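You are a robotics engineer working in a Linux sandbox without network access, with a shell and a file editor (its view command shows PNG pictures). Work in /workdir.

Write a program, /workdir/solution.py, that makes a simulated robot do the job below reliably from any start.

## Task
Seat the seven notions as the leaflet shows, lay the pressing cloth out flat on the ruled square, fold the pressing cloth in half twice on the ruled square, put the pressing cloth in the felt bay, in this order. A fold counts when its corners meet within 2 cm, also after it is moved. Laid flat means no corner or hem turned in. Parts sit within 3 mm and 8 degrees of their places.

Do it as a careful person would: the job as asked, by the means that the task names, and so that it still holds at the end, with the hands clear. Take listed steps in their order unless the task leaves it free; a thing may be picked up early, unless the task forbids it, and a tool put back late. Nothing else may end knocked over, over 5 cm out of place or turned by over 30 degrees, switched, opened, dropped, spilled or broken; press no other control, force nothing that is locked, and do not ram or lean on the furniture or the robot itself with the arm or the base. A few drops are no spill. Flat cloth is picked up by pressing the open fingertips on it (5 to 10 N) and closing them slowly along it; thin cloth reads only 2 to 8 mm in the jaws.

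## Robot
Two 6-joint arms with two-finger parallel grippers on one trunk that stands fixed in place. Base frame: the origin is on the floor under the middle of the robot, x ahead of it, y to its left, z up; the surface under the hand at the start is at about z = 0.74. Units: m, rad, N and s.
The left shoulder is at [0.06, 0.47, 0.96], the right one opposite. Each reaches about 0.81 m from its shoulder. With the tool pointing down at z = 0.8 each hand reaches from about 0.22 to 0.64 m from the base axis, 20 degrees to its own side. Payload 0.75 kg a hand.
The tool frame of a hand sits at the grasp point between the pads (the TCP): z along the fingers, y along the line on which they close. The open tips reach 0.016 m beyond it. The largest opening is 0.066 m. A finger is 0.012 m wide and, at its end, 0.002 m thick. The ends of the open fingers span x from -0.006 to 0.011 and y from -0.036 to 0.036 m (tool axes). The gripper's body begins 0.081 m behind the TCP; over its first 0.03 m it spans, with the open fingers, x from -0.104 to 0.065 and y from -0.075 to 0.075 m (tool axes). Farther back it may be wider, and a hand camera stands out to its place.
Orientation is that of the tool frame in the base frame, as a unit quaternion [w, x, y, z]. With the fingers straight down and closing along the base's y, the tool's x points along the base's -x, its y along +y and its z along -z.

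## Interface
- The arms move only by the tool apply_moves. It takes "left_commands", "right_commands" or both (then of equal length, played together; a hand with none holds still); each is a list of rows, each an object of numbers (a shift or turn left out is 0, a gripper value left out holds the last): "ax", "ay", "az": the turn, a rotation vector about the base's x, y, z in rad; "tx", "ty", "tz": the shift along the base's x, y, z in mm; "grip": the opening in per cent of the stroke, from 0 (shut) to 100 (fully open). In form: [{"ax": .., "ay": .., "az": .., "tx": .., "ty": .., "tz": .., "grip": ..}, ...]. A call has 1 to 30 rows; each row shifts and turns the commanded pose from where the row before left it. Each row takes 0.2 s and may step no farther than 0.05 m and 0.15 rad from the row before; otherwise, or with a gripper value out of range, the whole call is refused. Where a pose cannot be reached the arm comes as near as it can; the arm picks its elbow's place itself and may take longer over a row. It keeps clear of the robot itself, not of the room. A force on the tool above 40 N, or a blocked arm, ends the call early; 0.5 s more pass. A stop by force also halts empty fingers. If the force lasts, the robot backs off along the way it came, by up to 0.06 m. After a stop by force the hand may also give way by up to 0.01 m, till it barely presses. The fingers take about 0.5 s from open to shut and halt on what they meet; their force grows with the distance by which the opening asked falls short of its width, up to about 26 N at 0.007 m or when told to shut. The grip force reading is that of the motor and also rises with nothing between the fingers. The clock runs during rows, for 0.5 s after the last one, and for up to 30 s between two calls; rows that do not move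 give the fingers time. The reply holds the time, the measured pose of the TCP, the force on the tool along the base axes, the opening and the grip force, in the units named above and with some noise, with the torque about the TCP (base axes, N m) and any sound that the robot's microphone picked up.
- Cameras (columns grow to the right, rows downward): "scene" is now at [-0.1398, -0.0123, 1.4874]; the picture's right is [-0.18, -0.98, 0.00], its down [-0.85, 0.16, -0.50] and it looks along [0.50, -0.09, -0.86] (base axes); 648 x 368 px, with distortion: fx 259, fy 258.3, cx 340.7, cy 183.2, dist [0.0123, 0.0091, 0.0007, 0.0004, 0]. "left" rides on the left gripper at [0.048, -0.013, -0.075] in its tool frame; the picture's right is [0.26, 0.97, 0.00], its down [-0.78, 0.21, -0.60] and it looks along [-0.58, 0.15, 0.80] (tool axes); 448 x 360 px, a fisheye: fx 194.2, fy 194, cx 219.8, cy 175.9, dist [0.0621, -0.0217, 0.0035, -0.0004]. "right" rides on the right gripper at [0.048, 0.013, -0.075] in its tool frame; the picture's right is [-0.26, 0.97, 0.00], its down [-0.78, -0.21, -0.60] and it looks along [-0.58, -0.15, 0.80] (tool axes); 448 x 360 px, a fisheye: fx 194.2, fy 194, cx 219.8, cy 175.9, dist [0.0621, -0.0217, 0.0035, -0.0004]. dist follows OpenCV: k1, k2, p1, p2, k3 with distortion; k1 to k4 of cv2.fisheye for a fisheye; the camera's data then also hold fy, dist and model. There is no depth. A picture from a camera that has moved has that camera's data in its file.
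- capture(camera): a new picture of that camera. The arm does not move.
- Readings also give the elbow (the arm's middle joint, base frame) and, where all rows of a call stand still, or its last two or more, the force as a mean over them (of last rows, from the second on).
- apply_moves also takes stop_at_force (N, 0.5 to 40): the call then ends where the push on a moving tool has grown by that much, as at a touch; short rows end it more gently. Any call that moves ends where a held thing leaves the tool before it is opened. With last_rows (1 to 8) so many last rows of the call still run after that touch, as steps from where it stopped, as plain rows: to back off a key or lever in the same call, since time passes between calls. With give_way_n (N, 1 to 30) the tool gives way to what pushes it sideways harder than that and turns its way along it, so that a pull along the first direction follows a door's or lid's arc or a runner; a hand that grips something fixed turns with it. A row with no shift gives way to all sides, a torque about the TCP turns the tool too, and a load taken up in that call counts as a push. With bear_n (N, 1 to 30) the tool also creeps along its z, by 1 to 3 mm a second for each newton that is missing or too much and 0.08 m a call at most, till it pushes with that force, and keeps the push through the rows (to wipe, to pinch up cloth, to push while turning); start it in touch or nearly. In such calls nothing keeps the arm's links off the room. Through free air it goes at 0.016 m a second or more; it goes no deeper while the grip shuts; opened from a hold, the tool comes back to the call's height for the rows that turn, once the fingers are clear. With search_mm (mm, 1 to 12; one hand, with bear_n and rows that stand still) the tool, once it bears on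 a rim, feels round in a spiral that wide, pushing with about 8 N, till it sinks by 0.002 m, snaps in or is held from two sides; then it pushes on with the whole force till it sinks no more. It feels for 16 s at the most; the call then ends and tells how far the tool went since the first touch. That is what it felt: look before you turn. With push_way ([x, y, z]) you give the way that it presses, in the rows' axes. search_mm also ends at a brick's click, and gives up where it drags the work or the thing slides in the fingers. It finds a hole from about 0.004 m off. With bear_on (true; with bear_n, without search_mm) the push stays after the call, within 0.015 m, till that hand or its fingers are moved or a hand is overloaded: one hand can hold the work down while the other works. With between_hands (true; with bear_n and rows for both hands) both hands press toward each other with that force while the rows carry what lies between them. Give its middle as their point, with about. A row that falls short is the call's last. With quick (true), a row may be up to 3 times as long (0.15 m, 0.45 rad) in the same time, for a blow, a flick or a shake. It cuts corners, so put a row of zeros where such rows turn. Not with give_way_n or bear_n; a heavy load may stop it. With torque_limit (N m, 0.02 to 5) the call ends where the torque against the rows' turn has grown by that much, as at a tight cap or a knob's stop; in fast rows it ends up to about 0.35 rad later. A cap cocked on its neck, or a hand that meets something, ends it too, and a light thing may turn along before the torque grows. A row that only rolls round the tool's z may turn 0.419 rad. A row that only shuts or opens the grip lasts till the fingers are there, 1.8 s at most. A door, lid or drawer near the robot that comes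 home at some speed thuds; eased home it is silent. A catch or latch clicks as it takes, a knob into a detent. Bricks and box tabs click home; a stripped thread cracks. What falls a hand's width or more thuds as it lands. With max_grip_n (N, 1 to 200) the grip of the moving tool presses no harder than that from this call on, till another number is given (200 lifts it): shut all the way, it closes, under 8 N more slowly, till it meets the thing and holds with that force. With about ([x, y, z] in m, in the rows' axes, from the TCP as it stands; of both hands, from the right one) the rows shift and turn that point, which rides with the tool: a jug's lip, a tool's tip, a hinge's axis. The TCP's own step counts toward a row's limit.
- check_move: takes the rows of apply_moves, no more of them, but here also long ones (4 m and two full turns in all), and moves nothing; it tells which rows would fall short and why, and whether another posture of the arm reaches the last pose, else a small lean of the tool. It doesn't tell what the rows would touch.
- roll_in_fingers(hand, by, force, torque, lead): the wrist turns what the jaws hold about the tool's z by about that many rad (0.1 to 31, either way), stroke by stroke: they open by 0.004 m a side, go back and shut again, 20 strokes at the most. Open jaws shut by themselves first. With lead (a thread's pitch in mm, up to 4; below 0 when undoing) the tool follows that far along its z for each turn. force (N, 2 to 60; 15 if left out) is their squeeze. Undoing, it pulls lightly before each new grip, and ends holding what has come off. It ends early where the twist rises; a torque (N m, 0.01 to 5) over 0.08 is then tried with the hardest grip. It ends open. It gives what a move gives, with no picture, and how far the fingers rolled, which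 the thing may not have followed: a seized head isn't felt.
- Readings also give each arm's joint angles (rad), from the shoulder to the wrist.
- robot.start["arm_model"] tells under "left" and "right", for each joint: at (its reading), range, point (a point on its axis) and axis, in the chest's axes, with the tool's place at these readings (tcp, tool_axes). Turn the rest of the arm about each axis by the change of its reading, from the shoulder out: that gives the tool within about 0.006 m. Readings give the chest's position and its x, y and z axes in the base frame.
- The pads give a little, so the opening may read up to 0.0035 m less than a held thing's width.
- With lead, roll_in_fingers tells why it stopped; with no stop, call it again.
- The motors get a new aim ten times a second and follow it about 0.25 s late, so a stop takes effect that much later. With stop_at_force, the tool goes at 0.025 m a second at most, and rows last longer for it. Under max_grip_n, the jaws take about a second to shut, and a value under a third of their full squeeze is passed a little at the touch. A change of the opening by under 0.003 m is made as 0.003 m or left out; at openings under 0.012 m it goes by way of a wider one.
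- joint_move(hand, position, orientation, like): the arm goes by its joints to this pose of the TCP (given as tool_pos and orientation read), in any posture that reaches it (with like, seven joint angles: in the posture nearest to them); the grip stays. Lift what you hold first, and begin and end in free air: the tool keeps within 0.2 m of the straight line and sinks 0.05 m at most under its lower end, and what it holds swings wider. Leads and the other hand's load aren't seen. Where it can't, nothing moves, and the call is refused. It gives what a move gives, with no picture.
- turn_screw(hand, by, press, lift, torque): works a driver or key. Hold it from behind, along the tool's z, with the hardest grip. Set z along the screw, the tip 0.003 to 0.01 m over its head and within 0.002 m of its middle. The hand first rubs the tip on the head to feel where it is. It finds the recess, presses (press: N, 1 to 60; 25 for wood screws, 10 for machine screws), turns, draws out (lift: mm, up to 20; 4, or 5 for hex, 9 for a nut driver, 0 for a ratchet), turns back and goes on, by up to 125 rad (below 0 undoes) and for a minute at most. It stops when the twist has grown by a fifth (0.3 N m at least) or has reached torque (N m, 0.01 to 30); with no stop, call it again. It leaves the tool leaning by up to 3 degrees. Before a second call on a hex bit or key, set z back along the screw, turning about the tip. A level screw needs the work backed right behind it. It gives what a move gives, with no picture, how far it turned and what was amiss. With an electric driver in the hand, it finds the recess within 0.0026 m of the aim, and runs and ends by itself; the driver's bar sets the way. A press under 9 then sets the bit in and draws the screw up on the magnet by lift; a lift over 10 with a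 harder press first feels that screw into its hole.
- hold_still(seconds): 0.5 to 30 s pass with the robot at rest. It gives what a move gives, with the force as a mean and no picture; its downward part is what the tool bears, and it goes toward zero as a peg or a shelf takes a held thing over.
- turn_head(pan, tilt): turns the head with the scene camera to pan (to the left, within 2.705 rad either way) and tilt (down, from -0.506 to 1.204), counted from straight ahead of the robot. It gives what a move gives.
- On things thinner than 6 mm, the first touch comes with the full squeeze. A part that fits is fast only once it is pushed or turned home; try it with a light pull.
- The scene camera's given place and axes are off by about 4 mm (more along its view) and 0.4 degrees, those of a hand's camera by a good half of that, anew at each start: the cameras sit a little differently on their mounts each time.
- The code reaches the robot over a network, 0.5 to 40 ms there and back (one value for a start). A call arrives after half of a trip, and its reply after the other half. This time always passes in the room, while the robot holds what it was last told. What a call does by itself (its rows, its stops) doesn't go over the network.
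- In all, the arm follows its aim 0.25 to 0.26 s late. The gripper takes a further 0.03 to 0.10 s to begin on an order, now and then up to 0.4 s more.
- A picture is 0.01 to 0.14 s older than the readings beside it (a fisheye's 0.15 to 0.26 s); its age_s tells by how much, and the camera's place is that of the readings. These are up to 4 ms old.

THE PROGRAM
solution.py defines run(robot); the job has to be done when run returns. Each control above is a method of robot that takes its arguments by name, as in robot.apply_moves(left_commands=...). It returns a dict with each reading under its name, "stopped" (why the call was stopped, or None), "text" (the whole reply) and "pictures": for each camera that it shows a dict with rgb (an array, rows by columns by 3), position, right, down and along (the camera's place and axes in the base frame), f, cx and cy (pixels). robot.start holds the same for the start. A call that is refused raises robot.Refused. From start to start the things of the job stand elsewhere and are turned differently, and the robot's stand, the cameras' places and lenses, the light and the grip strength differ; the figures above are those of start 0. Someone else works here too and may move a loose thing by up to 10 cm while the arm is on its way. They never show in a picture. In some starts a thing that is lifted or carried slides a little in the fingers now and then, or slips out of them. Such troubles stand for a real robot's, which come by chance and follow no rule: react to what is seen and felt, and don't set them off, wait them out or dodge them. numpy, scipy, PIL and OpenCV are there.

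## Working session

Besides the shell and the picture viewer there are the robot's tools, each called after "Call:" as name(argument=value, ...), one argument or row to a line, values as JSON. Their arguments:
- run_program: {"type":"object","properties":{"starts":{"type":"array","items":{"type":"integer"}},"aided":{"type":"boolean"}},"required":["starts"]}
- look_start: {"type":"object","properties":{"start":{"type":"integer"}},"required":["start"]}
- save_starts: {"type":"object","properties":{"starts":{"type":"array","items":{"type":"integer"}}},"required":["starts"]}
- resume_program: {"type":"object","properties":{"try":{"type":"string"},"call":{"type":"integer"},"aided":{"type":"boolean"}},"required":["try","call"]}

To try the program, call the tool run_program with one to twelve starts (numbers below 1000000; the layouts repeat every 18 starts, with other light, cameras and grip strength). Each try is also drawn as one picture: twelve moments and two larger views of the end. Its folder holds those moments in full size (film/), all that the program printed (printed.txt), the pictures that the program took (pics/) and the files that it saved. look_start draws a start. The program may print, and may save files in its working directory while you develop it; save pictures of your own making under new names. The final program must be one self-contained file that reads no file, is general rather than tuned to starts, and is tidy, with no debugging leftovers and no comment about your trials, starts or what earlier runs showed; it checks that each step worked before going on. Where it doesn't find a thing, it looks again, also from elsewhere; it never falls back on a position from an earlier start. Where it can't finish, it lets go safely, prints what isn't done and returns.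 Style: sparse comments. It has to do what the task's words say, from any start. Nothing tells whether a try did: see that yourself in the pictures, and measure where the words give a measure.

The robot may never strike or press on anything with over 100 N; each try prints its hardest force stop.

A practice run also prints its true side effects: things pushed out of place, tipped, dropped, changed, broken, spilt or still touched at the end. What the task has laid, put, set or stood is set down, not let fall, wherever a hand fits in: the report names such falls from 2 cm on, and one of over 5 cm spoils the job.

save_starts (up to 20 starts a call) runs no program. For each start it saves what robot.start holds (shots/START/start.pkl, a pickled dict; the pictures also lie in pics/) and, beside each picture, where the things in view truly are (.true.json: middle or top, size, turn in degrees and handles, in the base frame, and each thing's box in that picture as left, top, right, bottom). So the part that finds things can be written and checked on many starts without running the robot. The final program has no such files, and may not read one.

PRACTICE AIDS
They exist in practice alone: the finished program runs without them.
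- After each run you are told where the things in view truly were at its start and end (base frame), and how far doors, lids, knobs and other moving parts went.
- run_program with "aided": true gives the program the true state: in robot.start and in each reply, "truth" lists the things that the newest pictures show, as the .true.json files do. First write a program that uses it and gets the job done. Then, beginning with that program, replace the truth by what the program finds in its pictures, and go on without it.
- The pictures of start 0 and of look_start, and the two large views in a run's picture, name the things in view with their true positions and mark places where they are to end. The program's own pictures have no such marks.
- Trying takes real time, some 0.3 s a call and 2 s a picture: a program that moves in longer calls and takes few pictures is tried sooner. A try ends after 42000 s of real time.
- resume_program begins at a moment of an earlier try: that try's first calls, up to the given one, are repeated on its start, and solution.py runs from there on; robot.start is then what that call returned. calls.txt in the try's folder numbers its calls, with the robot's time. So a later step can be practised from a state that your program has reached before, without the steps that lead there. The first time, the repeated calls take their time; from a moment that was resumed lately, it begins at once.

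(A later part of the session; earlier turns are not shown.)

View /workdir/view/a.png

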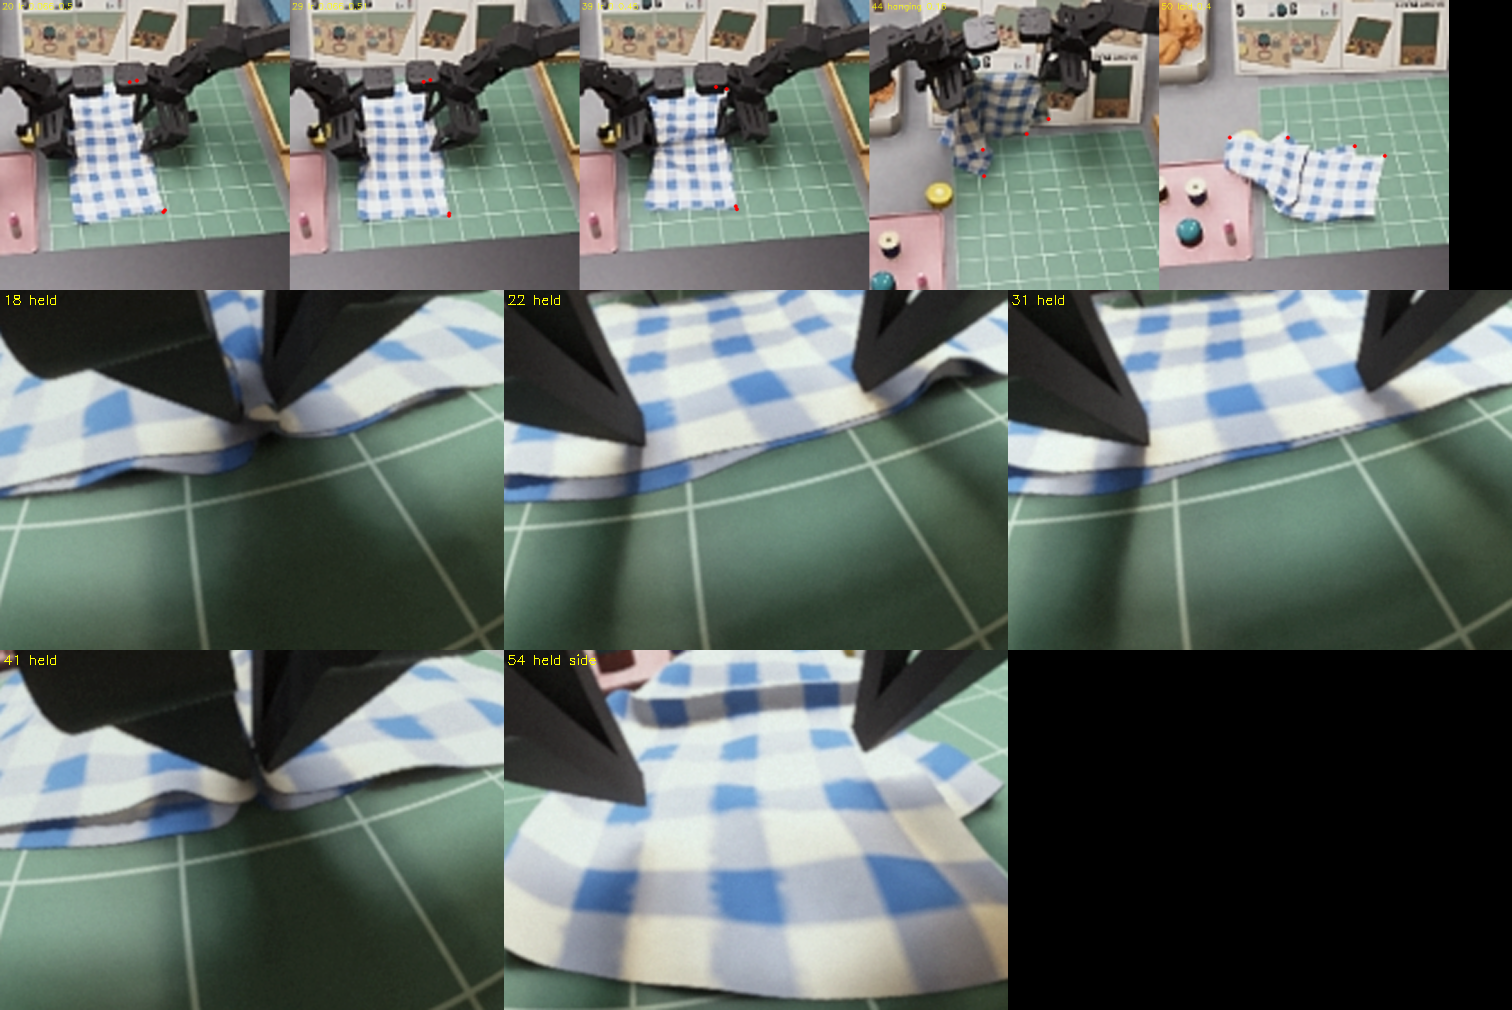

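```bash
cd /workdir && cat > e55.py <<'EOF'
K=dict(linset=0.03,W=0.066,lift=0.075,lean=0.3,zin=0.025,zc=0.075,bite=0.02,off=0.008,dx=0.0,depth=0.031,fin=-0.085); K.update(Q)
def body(robot):
    rig,L,R=resume(robot); m=rig.mat
    c=survey(rig).sheet(); brief("strip"); C=own(rig); C=C[np.argsort(C[:,0])]; A,B=C[2:].mean(0),C[:2].mean(0)
    b=at_height((A+B)/2,TABLE); n=np.cross(UP,unit(at_height(A-B,0))); a=b+n*(((c[0].p+c[3].p)/2-b)@n)
    P['inset']=0; P.update(K.get('P',{})); d=unit(A-B)*K['dx']
    c=Crease(rig,a-n*K['linset']+d,b-n*0.1+d,-1,m([K['fin'],0,0])); al,ah=c.along,c.ahead
    print([mm(p) for p in c.ends.values()],[int(np.degrees(length(yaw_and_lean(p.R)[1]))) for p in c.poses.values()])
    def flat(tip,lean,w=0.0):
        Rr=tool_axes(bearing(ah),-lean*al[:2]); up=Rr[:,1]*np.sign(Rr[2,1])
        return Pose(tip+up*w/2-Rr@[0,0,TIP],Rr)
    hem=c.ends[L]+al*(0.148-K['linset'])
    l={L:c.poses[L]}; hover(rig,l); look_on_mat(rig,L)
    rig.go(R,[flat(hem+al*0.06+UP*0.12,1.0,0.066),flat(hem+al*0.05+UP*0.04,1.3,0.066)],width=OPENING); print(look_on_mat(rig,R).sure)
    gather(rig,l,K['W'],10,0.008); brief('left')
    tip=l[L]([0,0,TIP]); lean0=length(yaw_and_lean(l[L].R)[1])
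    def up(t):
        Rr=tool_axes(bearing(al),(lean0+K['lean']*t)*al[:2]); return Pose(tip+UP*K['lift']*t-Rr@[0,0,TIP],Rr)
    rig.move({L:[up(t) for t in (0.3,0.6,1)]},0.008); brief('up'); keep('held',rig.look(R))
    sh=((own(rig).mean(0)+d-hem)@ah); print('shift',round(1e3*sh))
    p=hem+ah*(sh+K['off'])-al*K['bite']
    rig.go(R,[flat(p+al*0.045+UP*K['zin'],1.3,0.066),flat(p+UP*K['zin'],1.3,0.066)],0.01,within=0.002); keep('held',rig.look(R))
    ws=np.linspace(0.066,0,9)[1:]; zs=np.interp(ws,[0,0.066],[K['zc'],K['zin']])
    rig.play({R:[flat(p+UP*z,1.3,w) for z,w in zip(zs,ws)]},{R:ws}); rig.grip({R:0.0}); brief('clamped'); keep('held',rig.look(R))
    def at(x,z,back,phi):
        q=p+ah*(x-sh-K['depth']*np.sin(phi))+UP*(z+K['depth']*np.cos(phi))+al*0.002
        lean=min(1.3,np.interp(q[2]-TABLE,[0.012,0.03,0.05,0.06],[0.93,1.06,1.22,1.3]))
        return {L:c.at(x,z,back)[L],R:flat(q,lean)}
    def carry(*S):
        S=[at(*s) for s in S]; rig.move({a:[s[a] for s in S] for a in rig.arms},P['step'])
    carry((0,c.drop+0.02,0,0),(c.start,c.drop+0.025,P['back'][0],0)); rig.pause(1.0); brief('hanging'); keep('held',rig.look(R))
    path=[(0.0,c.drop+0.007,0),(0.4,c.drop-0.011,0),(0.55,c.drop-0.027,0.15),(0.71,0.6*c.drop,0.45),(0.86,0.33*c.drop,0.9),(0.96,0.018,1.3),(1.0,0.012,1.45)]
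    carry(*[(c.start+(c.finish-c.start)*t,z,np.interp(t,[0.5,1],P['back']),phi) for t,z,phi in path]); brief('down'); keep('held',rig.look(R))
    rig.let_go([R],0.012,2); rig.move({R:[R.pose.shifted(al*0.035),R.pose.shifted(al*0.05+UP*0.06)]},0.008); brief('out')
    rig.let_go([L],0.03,5); rig.move({L:[L.pose.shifted(UP*z-ah*0.012) for z in (0.04,0.1)]},0.015)
    rig.park(*rig.arms); brief('laid'); gaps(rig); mark(rig,'fold 2')
    side_look(rig,own(rig).mean(0)-[0.08,0.01,0])
EOF
./p.sh e55.py 088 'Q={}'
```

```text
(no output)
```

Call:
resume_program(
  try="088_start3",
  call=284,
  aided=true,
)

```text
start 3: the program ran to its end; ended at 547 s after 55 calls; force stops 0; side effects: none; picture: runs/099_start3/film.png
truly, at the start (base frame, m): blue cotton reel middle [0.334, 0.115, 0.764], turned -46.0 degrees; red cotton reel middle [0.315, 0.236, 0.764], turned -20.0 degrees; black cotton reel middle [0.345, 0.179, 0.764], turned -22.0 degrees; tailors thimble middle [0.392, 0.263, 0.755], turned -48.0 degrees; round tape measure middle [0.455, 0.065, 0.751], turned -150.0 degrees; little pincushion middle [0.266, 0.125, 0.763], turned 104.0 degrees; chalk pen middle [0.252, 0.062, 0.776], turned -48.0 degrees; pressing cloth middle [0.52, 0.241, 0.756], its own corners [[0.473, 0.346, 0.741], [0.46, 0.2, 0.74], [0.578, 0.187, 0.741], [0.589, 0.336, 0.741]], 30% lying open; ruled square top [0.4, -0.18, 0.74], turned -90.0 degrees; felt bay top [0.475, -0.515, 0.748], turned -90.0 degrees; pink notions tray middle [0.312, 0.165, 0.746], turned -90.0 degrees; leaflet middle [0.701, -0.163, 0.873], turned -93.0 degrees; wooden fitting tray middle [0.41, -0.515, 0.758], turned -90.0 degrees
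truly, at the end (base frame, m): blue cotton reel middle [0.334, 0.115, 0.764], turned -46.0 degrees; red cotton reel middle [0.315, 0.236, 0.764], turned -20.0 degrees; black cotton reel middle [0.345, 0.179, 0.764], turned -22.0 degrees; tailors thimble middle [0.392, 0.263, 0.755], turned -48.0 degrees; round tape measure middle [0.44, 0.035, 0.751], turned 168.0 degrees; little pincushion middle [0.266, 0.125, 0.763], turned 104.0 degrees; chalk pen middle [0.252, 0.062, 0.776], turned -48.0 degrees; pressing cloth middle [0.349, -0.106, 0.746], its own corners [[0.437, -0.171, 0.745], [0.429, -0.168, 0.741], [0.402, -0.195, 0.741], [0.37, -0.195, 0.741]], 28% lying open; ruled square top [0.4, -0.18, 0.74], turned -90.0 degrees; felt bay top [0.475, -0.515, 0.748], turned -90.0 degrees; wooden fitting tray middle [0.41, -0.515, 0.758], turned -90.0 degrees; leaflet middle [0.717, -0.163, 0.873], turned -90.0 degrees; pink notions tray middle [0.312, 0.165, 0.746], turned -90.0 degrees
4 strip [[170, 6, 6], [167, 16, 1], [-128, 7, 1], [-127, 3, 1]] top z 14 [0.0, 0.0]
[[17, 126, 0], [23, -92, 0]] [19, 5]
True
   [call 17 stop] stopped in row 6 (left hand): the held thing left the tool; the commanded pose is now the measured one []
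20 left [[165, 42, 5], [161, 48, 1], [-124, 25, 1], [-120, 25, 2]] top z 22 [2.4, 65.6]
22 up [[136, 44, 5], [135, 50, 1], [-109, 33, 1], [-97, 32, 2]] top z 89 [2.4, 65.6]
shift -4
33 clamped [[129, 27, 4], [127, 34, 1], [-92, 15, 1], [-79, 13, 2]] top z 92 [2.4, 2.0]
38 hanging [[245, -5, 54], [224, -5, 57], [169, -15, 52], [172, -14, 71]] top z 185 [2.4, 2.0]
43 down [[37, 7, 5], [30, 8, 1], [2, -18, 1], [-30, -18, 3]] top z 31 [2.4, 2.0]
48 out [[37, 11, 4], [29, 12, 1], [2, -15, 1], [-30, -15, 1]] top z 28 [2.4, 12.2]
52 laid [[37, 9, 5], [29, 12, 1], [2, -15, 1], [-30, -15, 1]] top z 25 [30.6, 12.2]
gaps {'01': (9, 9), '02': (42, 43), '03': (71, 71), '12': (38, 38), '13': (65, 65), '23': (32, 32)}
== call 52 t 540.6 fold 2
```

```bash
cd /workdir && ./v3.sh 099 2: held
```

```text
(no output)
```

View /workdir/view/a.png

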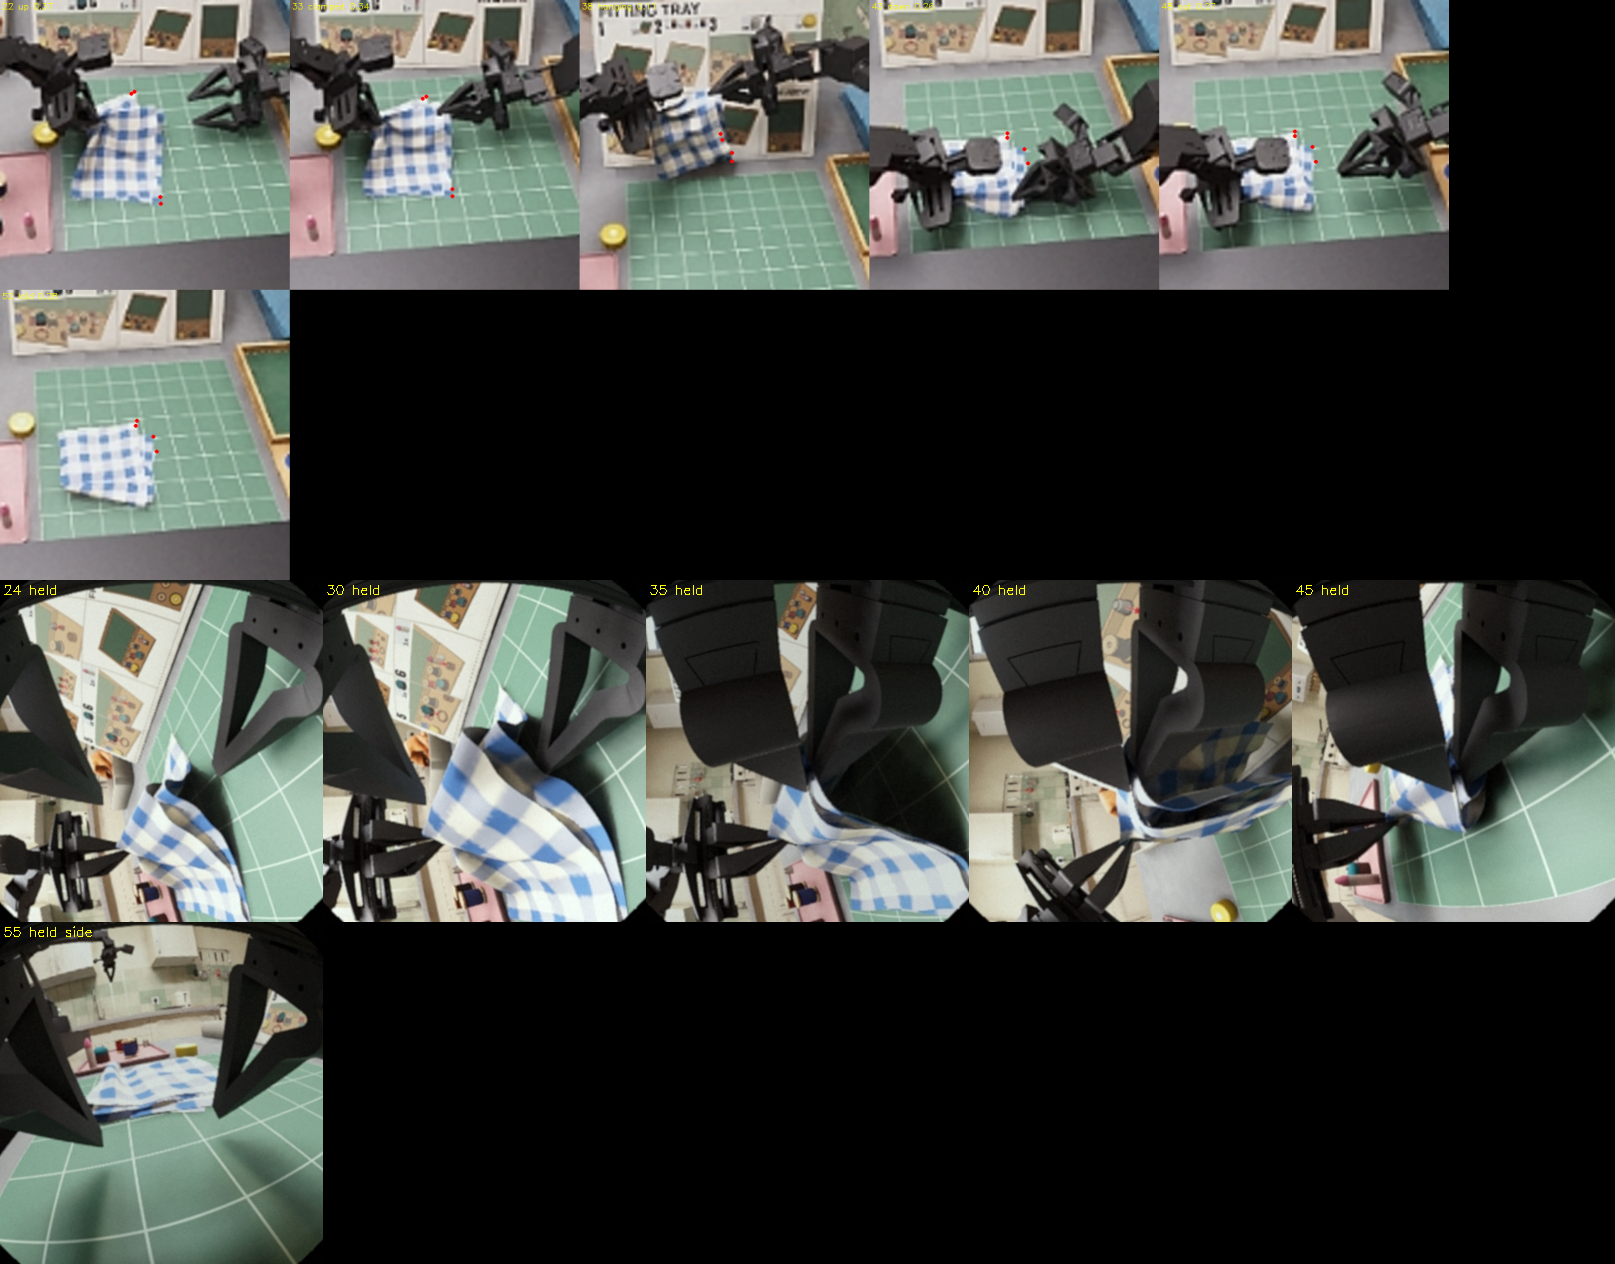

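```bash
cd /workdir && ls && wc -l src/*.py && cat src/a_geometry.py src/b_robot.py
```

```text
all.sh
bak_src_087
both.sh
build.py
common.py
cs.py
cu.py
dev.py
devhook.py
e.py
e1.py
e10.py
e11.py
e12.py
e13.py
e14.py
e15.py
e16.py
e17.py
e18.py
e19.py
e2.py
e20.py
e21.py
e22.py
e23.py
e24.py
e25.py
e26.py
e27.py
e28.py
e29.py
e3.py
e30.py
e31.py
e32.py
e33.py
e34.py
e35.py
e36.py
e37.py
e38.py
e39.py
e4.py
e40.py
e41.py
e42.py
e43.py
e44.py
e45.py
e46.py
e47.py
e48.py
e49.py
e5.py
e50.py
e51.py
e52.py
e53.py
e54.py
e55.py
e6.py
e7.py
e8.py
e9.py
ep.py
fs.py
geo.py
hf.py
hv.py
hw.py
hz.py
kin.py
matfit.py
mont.py
nv.py
old
p.sh
pics
plot.py
pnp0.pkl
pnp5.pkl
runs
sh.py
sheet.py
shots
solution.py
src
start0
t1.py
t_cloth.py
t_det.py
t_det2.py
t_det3.py
t_finger.py
t_hand.py
t_hold.py
t_hold2.py
t_lim.py
t_pin.py
t_prof.py
t_prof2.py
t_prof3.py
t_spot.py
t_spot2.py
t_tab.py
t_tab2.py
t_thim.py
t_thim2.py
t_tray.py
t_tray2.py
t_tray3.py
t_z.py
tv.py
v2.sh
v3.sh
v4.sh
view
x.sh
zs.py
  269 src/a_geometry.py
  281 src/b_robot.py
  144 src/c_mat.py
  159 src/d_cloth_sight.py
  126 src/e_tray_sight.py
  144 src/f_notion_sight.py
  387 src/f_notions.py
  259 src/g_cloth.py
   74 src/h_fold.py
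 1843 total
"""Seats the notions in the fitting tray, then spreads, folds and stows the pressing cloth."""
import copy
import itertools

import cv2
import numpy as np
from scipy import ndimage, optimize
from scipy.spatial.transform import Rotation

TABLE = 0.74
UP = np.array([0.0, 0.0, 1.0])
DOWN = np.diag([-1.0, 1.0, -1.0])


class Failed(Exception):
    pass


def unit(v):
    v = np.asarray(v, float)
    return v / (np.linalg.norm(v, axis=-1, keepdims=True) + 1e-12)


def length(v):
    return np.linalg.norm(v, axis=-1)


def turn(rotvec):
    return cv2.Rodrigues(np.asarray(rotvec, float))[0]


def turn_between(a, b):
    return Rotation.from_matrix(b @ a.T).as_rotvec()


def heading(angle):
    return np.stack([np.cos(angle), np.sin(angle), np.zeros_like(angle)], -1)


def bearing(v):
    return np.arctan2(v[1], v[0])


def wrap(angle, period=2 * np.pi):
    return (angle + period / 2) % period - period / 2


def at_height(p, z):
    return np.array([p[0], p[1], z])


class Pose:
    def __init__(self, p, R):
        self.p, self.R = np.array(p, float), np.array(R, float)

    def __call__(self, local):
        return np.asarray(local, float) @ self.R.T + self.p

    def local(self, world):
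        return (np.asarray(world, float) - self.p) @ self.R

    def __mul__(self, other):
        return Pose(self(other.p), self.R @ other.R)

    def inverse(self):
        return Pose(-self.p @ self.R, self.R.T)

    def nudged(self, twist):
        return Pose(self.p + twist[:3], turn(twist[3:]) @ self.R)

    def shifted(self, shift):
        return Pose(self.p + shift, self.R)

    def twist_to(self, other):
        return np.r_[other.p - self.p, turn_between(self.R, other.R)]


def flat_pose(x, y, yaw, z=TABLE):
    return Pose([x, y, z], turn(UP * yaw))


class Solid:
    """A block whose upright edges are rounded, up to being a cylinder."""

    def __init__(self, pose, low, high, rounding=0.0):
        self.pose = pose * Pose(np.add(low, high) / 2, np.eye(3))
        self.half, self.rounding = np.subtract(high, low) / 2, rounding

    def gap(self, points):
        def outside(d):
            return length(np.maximum(d, 0)) + np.minimum(d.max(-1), 0)

        d = np.abs(self.pose.local(points)) - self.half
        return outside(np.stack([outside(d[..., :2] + self.rounding) - self.rounding, d[..., 2]], -1)).min()


def post(foot, radius, height):
    return Solid(Pose(foot, np.eye(3)), [-radius, -radius, -0.05], [radius, radius, height], radius)


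def lattice(*axes):
    return np.array(list(itertools.product(*axes)), float)


class View:
    """One picture with its lens and the camera's pose."""

    def __init__(self, picture, gains=1.0):
        self.rgb = (np.asarray(picture["rgb"])[..., :3] * gains).astype(np.float32)
        u, _, v = np.linalg.svd(np.array([picture["right"], picture["down"], picture["along"]], float).T)
        self.pose = Pose(picture["position"], u @ v)
        self.focal = np.array([picture["f"], picture["fy"]], float)
        self.centre = np.array([picture["cx"], picture["cy"]], float)
        self.dist = np.array(picture["dist"], float)
        self.fisheye = picture["model"] == "fisheye"

    def placed(self, pose):
        view = copy.copy(self)
        view.pose = pose
        return view

    def pixel(self, q):
        x, y, z, k = q[..., 0], q[..., 1], q[..., 2], self.dist
        if self.fisheye:
            r = np.hypot(x, y) + 1e-12
            t = np.arctan2(r, z)
            s = t * t
            d = t * (1 + s * (k[0] + s * (k[1] + s * (k[2] + s * k[3])))) / r
            u, v = x * d, y * d
        else:
            z = np.maximum(z, 0.02)
            x, y = x / z, y / z
            s = x * x + y * y
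            d = 1 + s * (k[0] + s * (k[1] + s * k[4]))
            u = x * d + 2 * k[2] * x * y + k[3] * (s + 2 * x * x)
            v = y * d + k[2] * (s + 2 * y * y) + 2 * k[3] * x * y
        return np.stack([u, v], -1) * self.focal + self.centre

    def project(self, points):
        return self.pixel(self.pose.local(points))

    def ray(self, uv):
        m, k = (np.asarray(uv, float) - self.centre) / self.focal, self.dist
        if self.fisheye:
            d = length(m) + 1e-12
            t = d
            for _ in range(8):
                s = t * t
                t = d / (1 + s * (k[0] + s * (k[1] + s * (k[2] + s * k[3]))))
            q = np.concatenate([m * (np.sin(t) / d)[..., None], np.cos(t)[..., None]], -1)
        else:
            q = np.concatenate([m, np.ones(m.shape[:-1] + (1,))], -1)
            for _ in range(6):
                q[..., :2] -= (self.pixel(q) - uv) / self.focal
        return unit(q) @ self.pose.R.T

    def on_level(self, uv, z):
        ray = self.ray(uv)
        return self.pose.p + ray * ((z - self.pose.p[2]) / ray[..., 2])[..., None]


def sample(image, uv):
    flat = np.asarray(uv, np.float32).reshape(-1, 2)
    width = 1024
    padded = np.zeros((-(-len(flat) // width) * width, 2), np.float32)
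    padded[:len(flat)] = flat
    values = cv2.remap(image, padded.reshape(-1, width, 2), None, cv2.INTER_LINEAR)
    return values.reshape((-1,) + image.shape[2:])[:len(flat)].reshape(np.shape(uv)[:-1] + image.shape[2:])


def blur(image, sigma):
    return cv2.GaussianBlur(np.asarray(image, np.float32), (0, 0), sigma)


def disc(radius):
    return cv2.getStructuringElement(cv2.MORPH_ELLIPSE, (2 * radius + 1, 2 * radius + 1))


class Plan:
    """A level raster seen from above: rows run along x, columns along y."""

    def __init__(self, xs, ys, cell, z=TABLE):
        self.origin, self.cell, self.z = np.array([xs[0], ys[0]]), cell, z
        x, y = np.meshgrid(np.arange(xs[0], xs[1], cell), np.arange(ys[0], ys[1], cell), indexing="ij")
        self.points = np.stack([x, y, np.full_like(x, z)], -1)

    def draw(self, view, image=None):
        return sample(view.rgb if image is None else image, view.project(self.points))

    def index(self, points):
        return ((np.asarray(points)[..., :2] - self.origin) / self.cell)[..., ::-1]

    def point(self, index):
        xy = np.asarray(index, float)[..., ::-1] * self.cell + self.origin
        return np.concatenate([xy, np.full(xy.shape[:-1] + (1,), self.z)], -1)


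def segment(a, b, count):
    a, b = np.array(a, float), np.array(b, float)
    points = a + (b - a) * ((np.arange(count) + 0.5) / count)[:, None]
    return points, np.tile(unit(b - a), (count, 1))


def circle(centre, radius, count):
    angles = (np.arange(count) + 0.5) * 2 * np.pi / count
    return np.array(centre, float) + radius * heading(angles), heading(angles + np.pi / 2)


def joined(curves):
    return tuple(np.concatenate(part) for part in zip(*curves))


class Fit:
    """Moves a model's curves onto the peaks of a response that is searched across them.

    curves(x) gives pixels and pixels a little farther along; response(uv) rates profiles,
    which run to the right of the curves as the picture shows them.
    """

    def __init__(self, curves, response, spread, spans, start=None, least=0.04, noise=0.3):
        prior = np.diag(1 / np.square(spread))
        self.x = np.zeros(len(spread)) if start is None else np.array(start, float)
        self.info = prior * 0
        for span in spans:
            uv, ahead = curves(self.x)
            normal = unit(ahead - uv)[:, ::-1] * [-1, 1]
            steps = np.arange(-span - 3, span + 3.01, 0.5)
            offset, self.strength = self.peaks(response(uv[:, None] + normal[:, None] * steps[:, None]), steps, span)
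            found = self.strength > least
            aim = (uv * normal).sum(1) + offset
            for _ in range(3):
                miss = (curves(self.x)[0] * normal).sum(1) - aim
                slope = np.stack([((curves(self.x + 1e-5 * e)[0] * normal).sum(1) - aim - miss) / 1e-5
                                  for e in np.eye(len(spread))], 1)
                weight = found / (1 + (miss / max(0.5, span / 4)) ** 2) ** (1 if span > 3 else 2) / noise ** 2
                self.info = slope.T @ (slope * weight[:, None])
                self.x = self.x - np.linalg.solve(self.info + prior, slope.T @ (weight * miss) + prior @ self.x)
        self.miss = np.where(found, (curves(self.x)[0] * normal).sum(1) - aim, np.inf)
        self.good = np.abs(self.miss) < 0.8
        self.sigma = np.sqrt(np.diag(np.linalg.inv(self.info + prior)))

    @staticmethod
    def peaks(profiles, steps, span):
        left, mid, right, steps = profiles[:, :-2], profiles[:, 1:-1], profiles[:, 2:], steps[1:-1]
        rating = np.where((mid >= left) & (mid >= right) & (np.abs(steps) <= span), mid, 0)
        best = (np.arange(len(mid)), np.argmax(rating * np.exp(-0.5 * (steps / span) ** 2), 1))
        bend = np.minimum(left[best] - 2 * mid[best] + right[best], -1e-9)
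        return steps[best[1]] + np.clip(0.25 * (left[best] - right[best]) / bend, -0.5, 0.5), rating[best]


def rise(profiles):
    return 4 * ndimage.gaussian_filter1d(profiles, 2.0, axis=1, order=1, mode="nearest")


def descend(misses, x, step=0.1, rounds=8):
    """Damped least squares over unknowns of about unit size."""
    miss, damping = misses(x), 0.01
    for _ in range(rounds):
        slope = np.stack([(misses(x + step * e) - miss) / step for e in np.eye(len(x))], 1)
        for _ in range(4):
            trial = x - np.linalg.solve(slope.T @ slope + damping * np.eye(len(x)), slope.T @ miss)
            after = misses(trial)
            if after @ after < miss @ miss:
                x, miss, damping = trial, after, damping / 3
                break
            damping *= 6
        else:
            break
    return x, miss @ miss
JOINTS = [0, 1, 3, 4, 5, 6]
PLAY = np.array([5.0, 10.0, 9.0, 1.0, 2.0, 2.0]) * 1e-3
STIFFNESS = np.array([60.0, 220.0, 250.0, 25.0, 25.0, 10.0])
# Joint zeros, sag of shoulder and elbow, tool offset, base offset and base yaw.
ARM_SPREAD = np.r_[np.radians([1.5, 1, 1, 4, 3, 3]), 0.01, 0.02, [0.001] * 3, [0.006] * 3, 0.006, 0.006, 0.002, 0.006]
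DRAG = 0.45
PAD = np.array([0.003, 0.0, 0.0])
TIP = 0.016
OPENING = 0.066
REACH = 0.575
FINGER_OUTLINE = np.array([[-0.0115, 0.0356, -0.0141], [-0.0009, 0.0326, 0.0153],
                           [0.0089, 0.0329, 0.016], [0.0119, 0.0438, -0.0027]])
BODY = np.array([[[-0.04, -0.075, -0.12], [0.04, 0.075, -0.081]], [[-0.04, -0.04, -0.23], [0.062, 0.04, -0.065]],
                 [[-0.107, -0.035, -0.18], [0, 0.035, -0.095]]])
PLATFORM = Solid(flat_pose(0, 0, 0), [-0.5, -0.8, -0.2], [0.172, 0.8, 0.095])


def finger_points(width, side):
    back, across, outer = lattice(np.r_[0:0.04:0.004, 0.04:0.1:0.01], [0, 0.5, 1], [0, 0.5, 1]).T
    return np.c_[(0.006 + 0.15 * back) * across - (0.004 + 0.36 * back) * (1 - across),
                 side * (width / 2 + outer * np.minimum(0.002 + 0.48 * back, 0.042)), TIP - back]


def hand_points(width):
    """Points on the fingers and on the gripper's body, in the frame of the pads."""
    body = [lattice(*(np.linspace(a, b, n) for a, b, n in zip(*box, (7, 7, 3)))) for box in BODY]
    return np.concatenate([finger_points(width, side) for side in (1, -1)] + body)


def hand_solids(pose):
    return [Solid(pose, *box) for box in BODY]


def clearance(pose, width, solids):
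    points = pose(hand_points(width))
    return min(solid.gap(points) for solid in solids)


def tool_axes(yaw, lean=(0.0, 0.0)):
    """Fingers down with the camera looking toward yaw, then leaning so that they point along lean."""
    return turn([lean[1], -lean[0], 0.0]) @ turn(UP * yaw) @ DOWN


def yaw_and_lean(R):
    angle = np.arccos(np.clip(-R[2, 2], -1, 1))
    lean = unit(R[:2, 2]) * angle
    return bearing(-(turn([-lean[1], lean[0], 0.0]) @ R)[:, 0]), lean


class Arm:
    """An arm whose true pose is learnt from its camera; poses are those of the middle of its pads."""

    def __init__(self, name, start):
        model, chest = start["arm_model"][name], np.array(start["chest position"])
        self.name, self.side = name, 1 if name == "left" else -1
        self.zero = np.array(model["at"])[JOINTS]
        self.limits = np.array(model["range"])[JOINTS]
        self.pivots = np.array(model["point"])[JOINTS] + chest
        self.axes = unit(np.array(model["axis"])[JOINTS])
        u, _, v = np.linalg.svd(np.array(model["tool_axes"]).T)
        self.rest = Pose(np.array(model["tcp"]) + chest, u @ v)
        self.shoulder = self.pivots[1]
        self.errors, self.doubt = np.zeros(len(ARM_SPREAD)), np.diag(ARM_SPREAD ** 2)
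        self.mount_error = np.zeros(3)
        self.slack, self.strain = np.zeros(6), np.zeros(6)
        self.read(start)

    def read(self, reply):
        w, x, y, z = reply[self.name + "_orientation"]
        self.reading = Pose(reply[self.name + "_tool_pos"], Rotation.from_quat([x, y, z, w]).as_matrix())
        angles = np.array(reply[self.name + "_joint angles"])[JOINTS]
        self.q = self.solve(self.reading, angles, lambda q: self.nominal(q)[0])
        self.pose = self.true(self.q)
        self.width = reply[self.name + "_grip_width"]
        self.force = np.array(reply[self.name + "_force"])

    def nominal(self, q):
        R, t, axes, pivots = np.eye(3), np.zeros(3), [], []
        for axis, pivot, angle in zip(self.axes, self.pivots, q - self.zero):
            axes.append(R @ axis)
            pivots.append(R @ pivot + t)
            R = R @ turn(axis * angle)
            t = pivots[-1] - R @ pivot
        pose = Pose(t, R) * self.rest
        return pose, np.vstack([np.cross(axes, pose.p - np.array(pivots)).T, np.array(axes).T])

    def true(self, q, errors=None):
        e = self.errors if errors is None else errors
        bent = q + e[:6]
        bent[1:3] += e[6:8] * self.nominal(q)[1][2, 1:3]
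        return Pose(e[14:17], turn(UP * e[17])) * self.nominal(bent)[0] * Pose(e[8:11] + PAD, turn(e[11:14]))

    def solve(self, goal, q, forward=None):
        forward = forward or self.true
        for _ in range(12):
            miss = forward(q).twist_to(goal)
            if length(miss) < 2e-5:
                break
            J = self.nominal(q)[1]
            q = q + np.clip(np.linalg.solve(J.T @ J + 1e-5 * np.eye(6), J.T @ miss), -0.4, 0.4)
        return q

    def learn(self, twist, info):
        slope = np.stack([self.pose.twist_to(self.true(self.q, self.errors + 1e-5 * e)) / 1e-5
                          for e in np.eye(len(self.errors))], 1)
        info = info @ np.linalg.inv(np.eye(6) + np.diag([0.0005 ** 2] * 3 + [0.002 ** 2] * 3) @ info)
        self.doubt = np.linalg.inv(np.linalg.inv(self.doubt) + slope.T @ info @ slope)
        self.errors = self.errors + self.doubt @ slope.T @ info @ twist
        self.doubt += np.diag((ARM_SPREAD / 50) ** 2)
        self.pose = self.true(self.q)

    def outward(self, p):
        return bearing(np.asarray(p)[:2] - self.shoulder[:2])

    def lean_to_reach(self, p, limit=REACH):
        """The least outward lean with which the pads get to p."""
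        way = heading(self.outward(p))
        for angle in np.radians(np.arange(0, 90, 1.0)):
            if length(p - 0.2 * (way * np.sin(angle) - UP * np.cos(angle)) - self.shoulder) < limit:
                break
        return way[:2] * angle

    def over(self, p, yaw=None):
        p = np.array(p, float)
        return Pose(p, tool_axes(self.outward(p) if yaw is None else yaw, self.lean_to_reach(p)))

    def reaches(self, pose, limit=REACH + 0.008):
        return length(pose([0, 0, -0.2]) - self.shoulder) < limit

    def between(self, a, b, part):
        (yaw_a, lean_a), (yaw_b, lean_b) = yaw_and_lean(a.R), yaw_and_lean(b.R)
        yaw_a, yaw_b = (self.outward(p) + wrap(yaw - self.outward(p)) for p, yaw in ((a.p, yaw_a), (b.p, yaw_b)))
        return Pose(a.p + (b.p - a.p) * part, tool_axes(yaw_a + (yaw_b - yaw_a) * part, lean_a + (lean_b - lean_a) * part))

    def rows(self, poses, loads):
        """Rows through these poses that press down with these loads and allow for friction in the joints and below."""
        rows, q, slack = [], self.q, self.slack
        last = self.nominal(q + slack + self.strain)[0]
        for pose, before, load in zip(poses, poses[:1] + poses, loads):
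            ahead = self.solve(pose, q)
            slack = np.clip(slack + np.clip(8 * (ahead - q), -1.2 * PLAY, 1.2 * PLAY), -PLAY, PLAY)
            J = self.nominal(ahead)[1][:3]
            way = (pose.p - before.p) * [1, 1, 0]
            self.strain = load * (DRAG * way / max(length(way), 0.002) - UP) @ J / STIFFNESS
            q, command = ahead, self.nominal(ahead + slack + self.strain)[0]
            step = last.twist_to(command)
            step /= max(1, length(step[:3]) / 0.049, length(step[3:]) / 0.148)
            last = last.nudged(step)
            rows.append(dict(zip(("tx", "ty", "tz", "ax", "ay", "az"), map(float, step * [1e3, 1e3, 1e3, 1, 1, 1]))))
        return rows, q + slack


class Rig:
    def __init__(self, robot):
        self.robot = robot
        self.left, self.right = self.arms = [Arm(name, robot.start) for name in ("left", "right")]
        self.scene_fix = Pose(np.zeros(3), np.eye(3))
        self.gains = {camera: np.ones(3) for camera in ("scene", "left", "right")}
        self.mat = self.tray = None
        self.fixtures = []
        self.cloth_y = 0.0

    def take(self, reply):
        for arm in self.arms:
            arm.read(reply)
            if reply["stopped"]:
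                arm.slack, arm.strain = np.zeros(6), np.zeros(6)
        self.reply = reply
        return not reply["stopped"] and "out of reach" not in reply["text"]

    def play(self, paths, grips=None, loads=0.0, **options):
        """Runs one pose a row for each arm; False if the call stopped or fell short."""
        count = len(next(iter(paths.values())))
        for first in range(0, count, 30):
            commands, aims = {}, {}
            for arm, poses in paths.items():
                rows, aims[arm] = arm.rows(poses[first:first + 30], np.broadcast_to(loads, count)[first:])
                if grips and arm in grips:
                    for row, width in zip(rows, np.broadcast_to(grips[arm], count)[first:]):
                        row["grip"] = float(np.clip(100 * width / OPENING, 0, 100))
                commands[arm.name + "_commands"] = rows
            done = self.take(self.robot.apply_moves(**commands, **options))
            for arm, aim in aims.items():
                arm.slack, arm.strain = np.clip(aim - arm.q, -PLAY, PLAY) * done, arm.strain * done
            if not done:
                return False
        return True

    def move(self, routes, step=0.03, grips=None, **options):
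        """Takes the arms together along lists of waypoints, easing in and out."""
        routes = {arm: [arm.pose] + (route if isinstance(route, list) else [route]) for arm, route in routes.items()}
        legs = []
        for i in range(len(next(iter(routes.values()))) - 1):
            size = 1e-4
            for arm, route in routes.items():
                swing = 4 * length(route[i].twist_to(arm.between(route[i], route[i + 1], 0.25))[3:])
                size = max(size, length(route[i + 1].p - route[i].p) / step, swing / min(0.11, 8 * step))
            legs.append(size)
        marks = np.r_[0, np.cumsum(legs)]
        speeds = np.ones(int(np.ceil(marks[-1])))
        if marks[-1] * step > 0.012 and step > 0.006:
            speeds = np.r_[0.4, speeds, 0.5, 0.2, 0.05]
        places = np.interp(np.cumsum(speeds) / speeds.sum() * marks[-1], marks, np.arange(len(marks)))
        paths = {arm: [arm.between(route[i], route[i + 1], t - i) for t in places for i in [min(int(t), len(legs) - 1)]]
                 for arm, route in routes.items()}
        return self.play(paths, grips, **options)

    def settle(self, goals, within=0.0015, tries=4):
        for _ in range(tries):
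            misses = {arm: arm.pose.twist_to(goal) for arm, goal in goals.items()}
            off = {arm: goals[arm] for arm, miss in misses.items() if length(miss[:3]) > within or length(miss[3:]) > 0.015}
            if not off:
                return True
            if not self.move(off, step=0.01):
                return False
        return False

    def go(self, arm, route, step=0.03, width=None, within=0.004):
        route = route if isinstance(route, list) else [route]
        done = self.move({arm: route}, step, None if width is None else {arm: width})
        if done:
            self.settle({arm: route[-1]}, within)
        return done

    def grip(self, widths, rows=1, **options):
        """Takes the fingers to these openings, evenly over the rows."""
        commands = {arm.name + "_commands": [{"grip": float(np.clip(100 * w / OPENING, 0, 100))}
                                             for w in np.linspace(arm.width, width, rows + 1)[1:]]
                    for arm, width in widths.items()}
        return self.take(self.robot.apply_moves(**commands, **options))

    def let_go(self, arms, width, rows=3):
        for _ in range(3):
            self.grip({arm: width for arm in arms}, rows)
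            if all(arm.width > width - 0.004 for arm in arms):
                return

    def pause(self, seconds=0.5):
        self.take(self.robot.hold_still(seconds=seconds))

    def look(self, arm):
        self.pause()
        view = View(self.robot.capture(camera=arm.name)["pictures"][arm.name], self.gains[arm.name])
        view.mount = (arm.reading.inverse() * view.pose).shifted(-PAD - arm.mount_error)
        view.opening = arm.width
        return view.placed(arm.pose * view.mount)

    def scene(self):
        view = View(self.robot.capture(camera="scene")["pictures"]["scene"], self.gains["scene"])
        return view.placed(self.scene_fix * view.pose)

    def park(self, *arms):
        routes = {}
        for arm in arms:
            rest = arm.over([0.33, arm.side * 0.5, 1.02], 0.0)
            if length(rest.p - arm.pose.p) > 0.03:
                routes[arm] = [arm.pose.shifted(UP * np.clip(0.9 - arm.pose.p[2], 0, 0.2)), rest]
        if routes:
            self.move(routes, step=0.035)

    def make_way(self, arm):
        self.park(*(other for other in self.arms if other is not arm))


def tip_of(arm):
    return arm.pose([0, 0, TIP])


def fingers_offset(view):
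    """How far the open fingers lie from where the camera's given mount puts them."""
    curves = []
    for side in (1, -1):
        corners = FINGER_OUTLINE * [1, side, 1] - PAD
        for a, b, count in zip(corners, corners[1:], (14, 6, 14)):
            ends = [a + (b - a) * 0.15, b - (b - a) * 0.15]
            curves.append(segment(*ends[::-side], count))
    points, along = joined(curves)
    view, grey = view.placed(view.mount), view.rgb.mean(-1) / 255
    fit = Fit(lambda x: (view.project(points + x), view.project(points + x + 1e-4 * along)),
              lambda uv: rise(sample(grey, uv)), [0.003] * 3, [12, 8, 4, 2], least=0.08)
    return fit.x if fit.good.mean() > 0.7 else None
```

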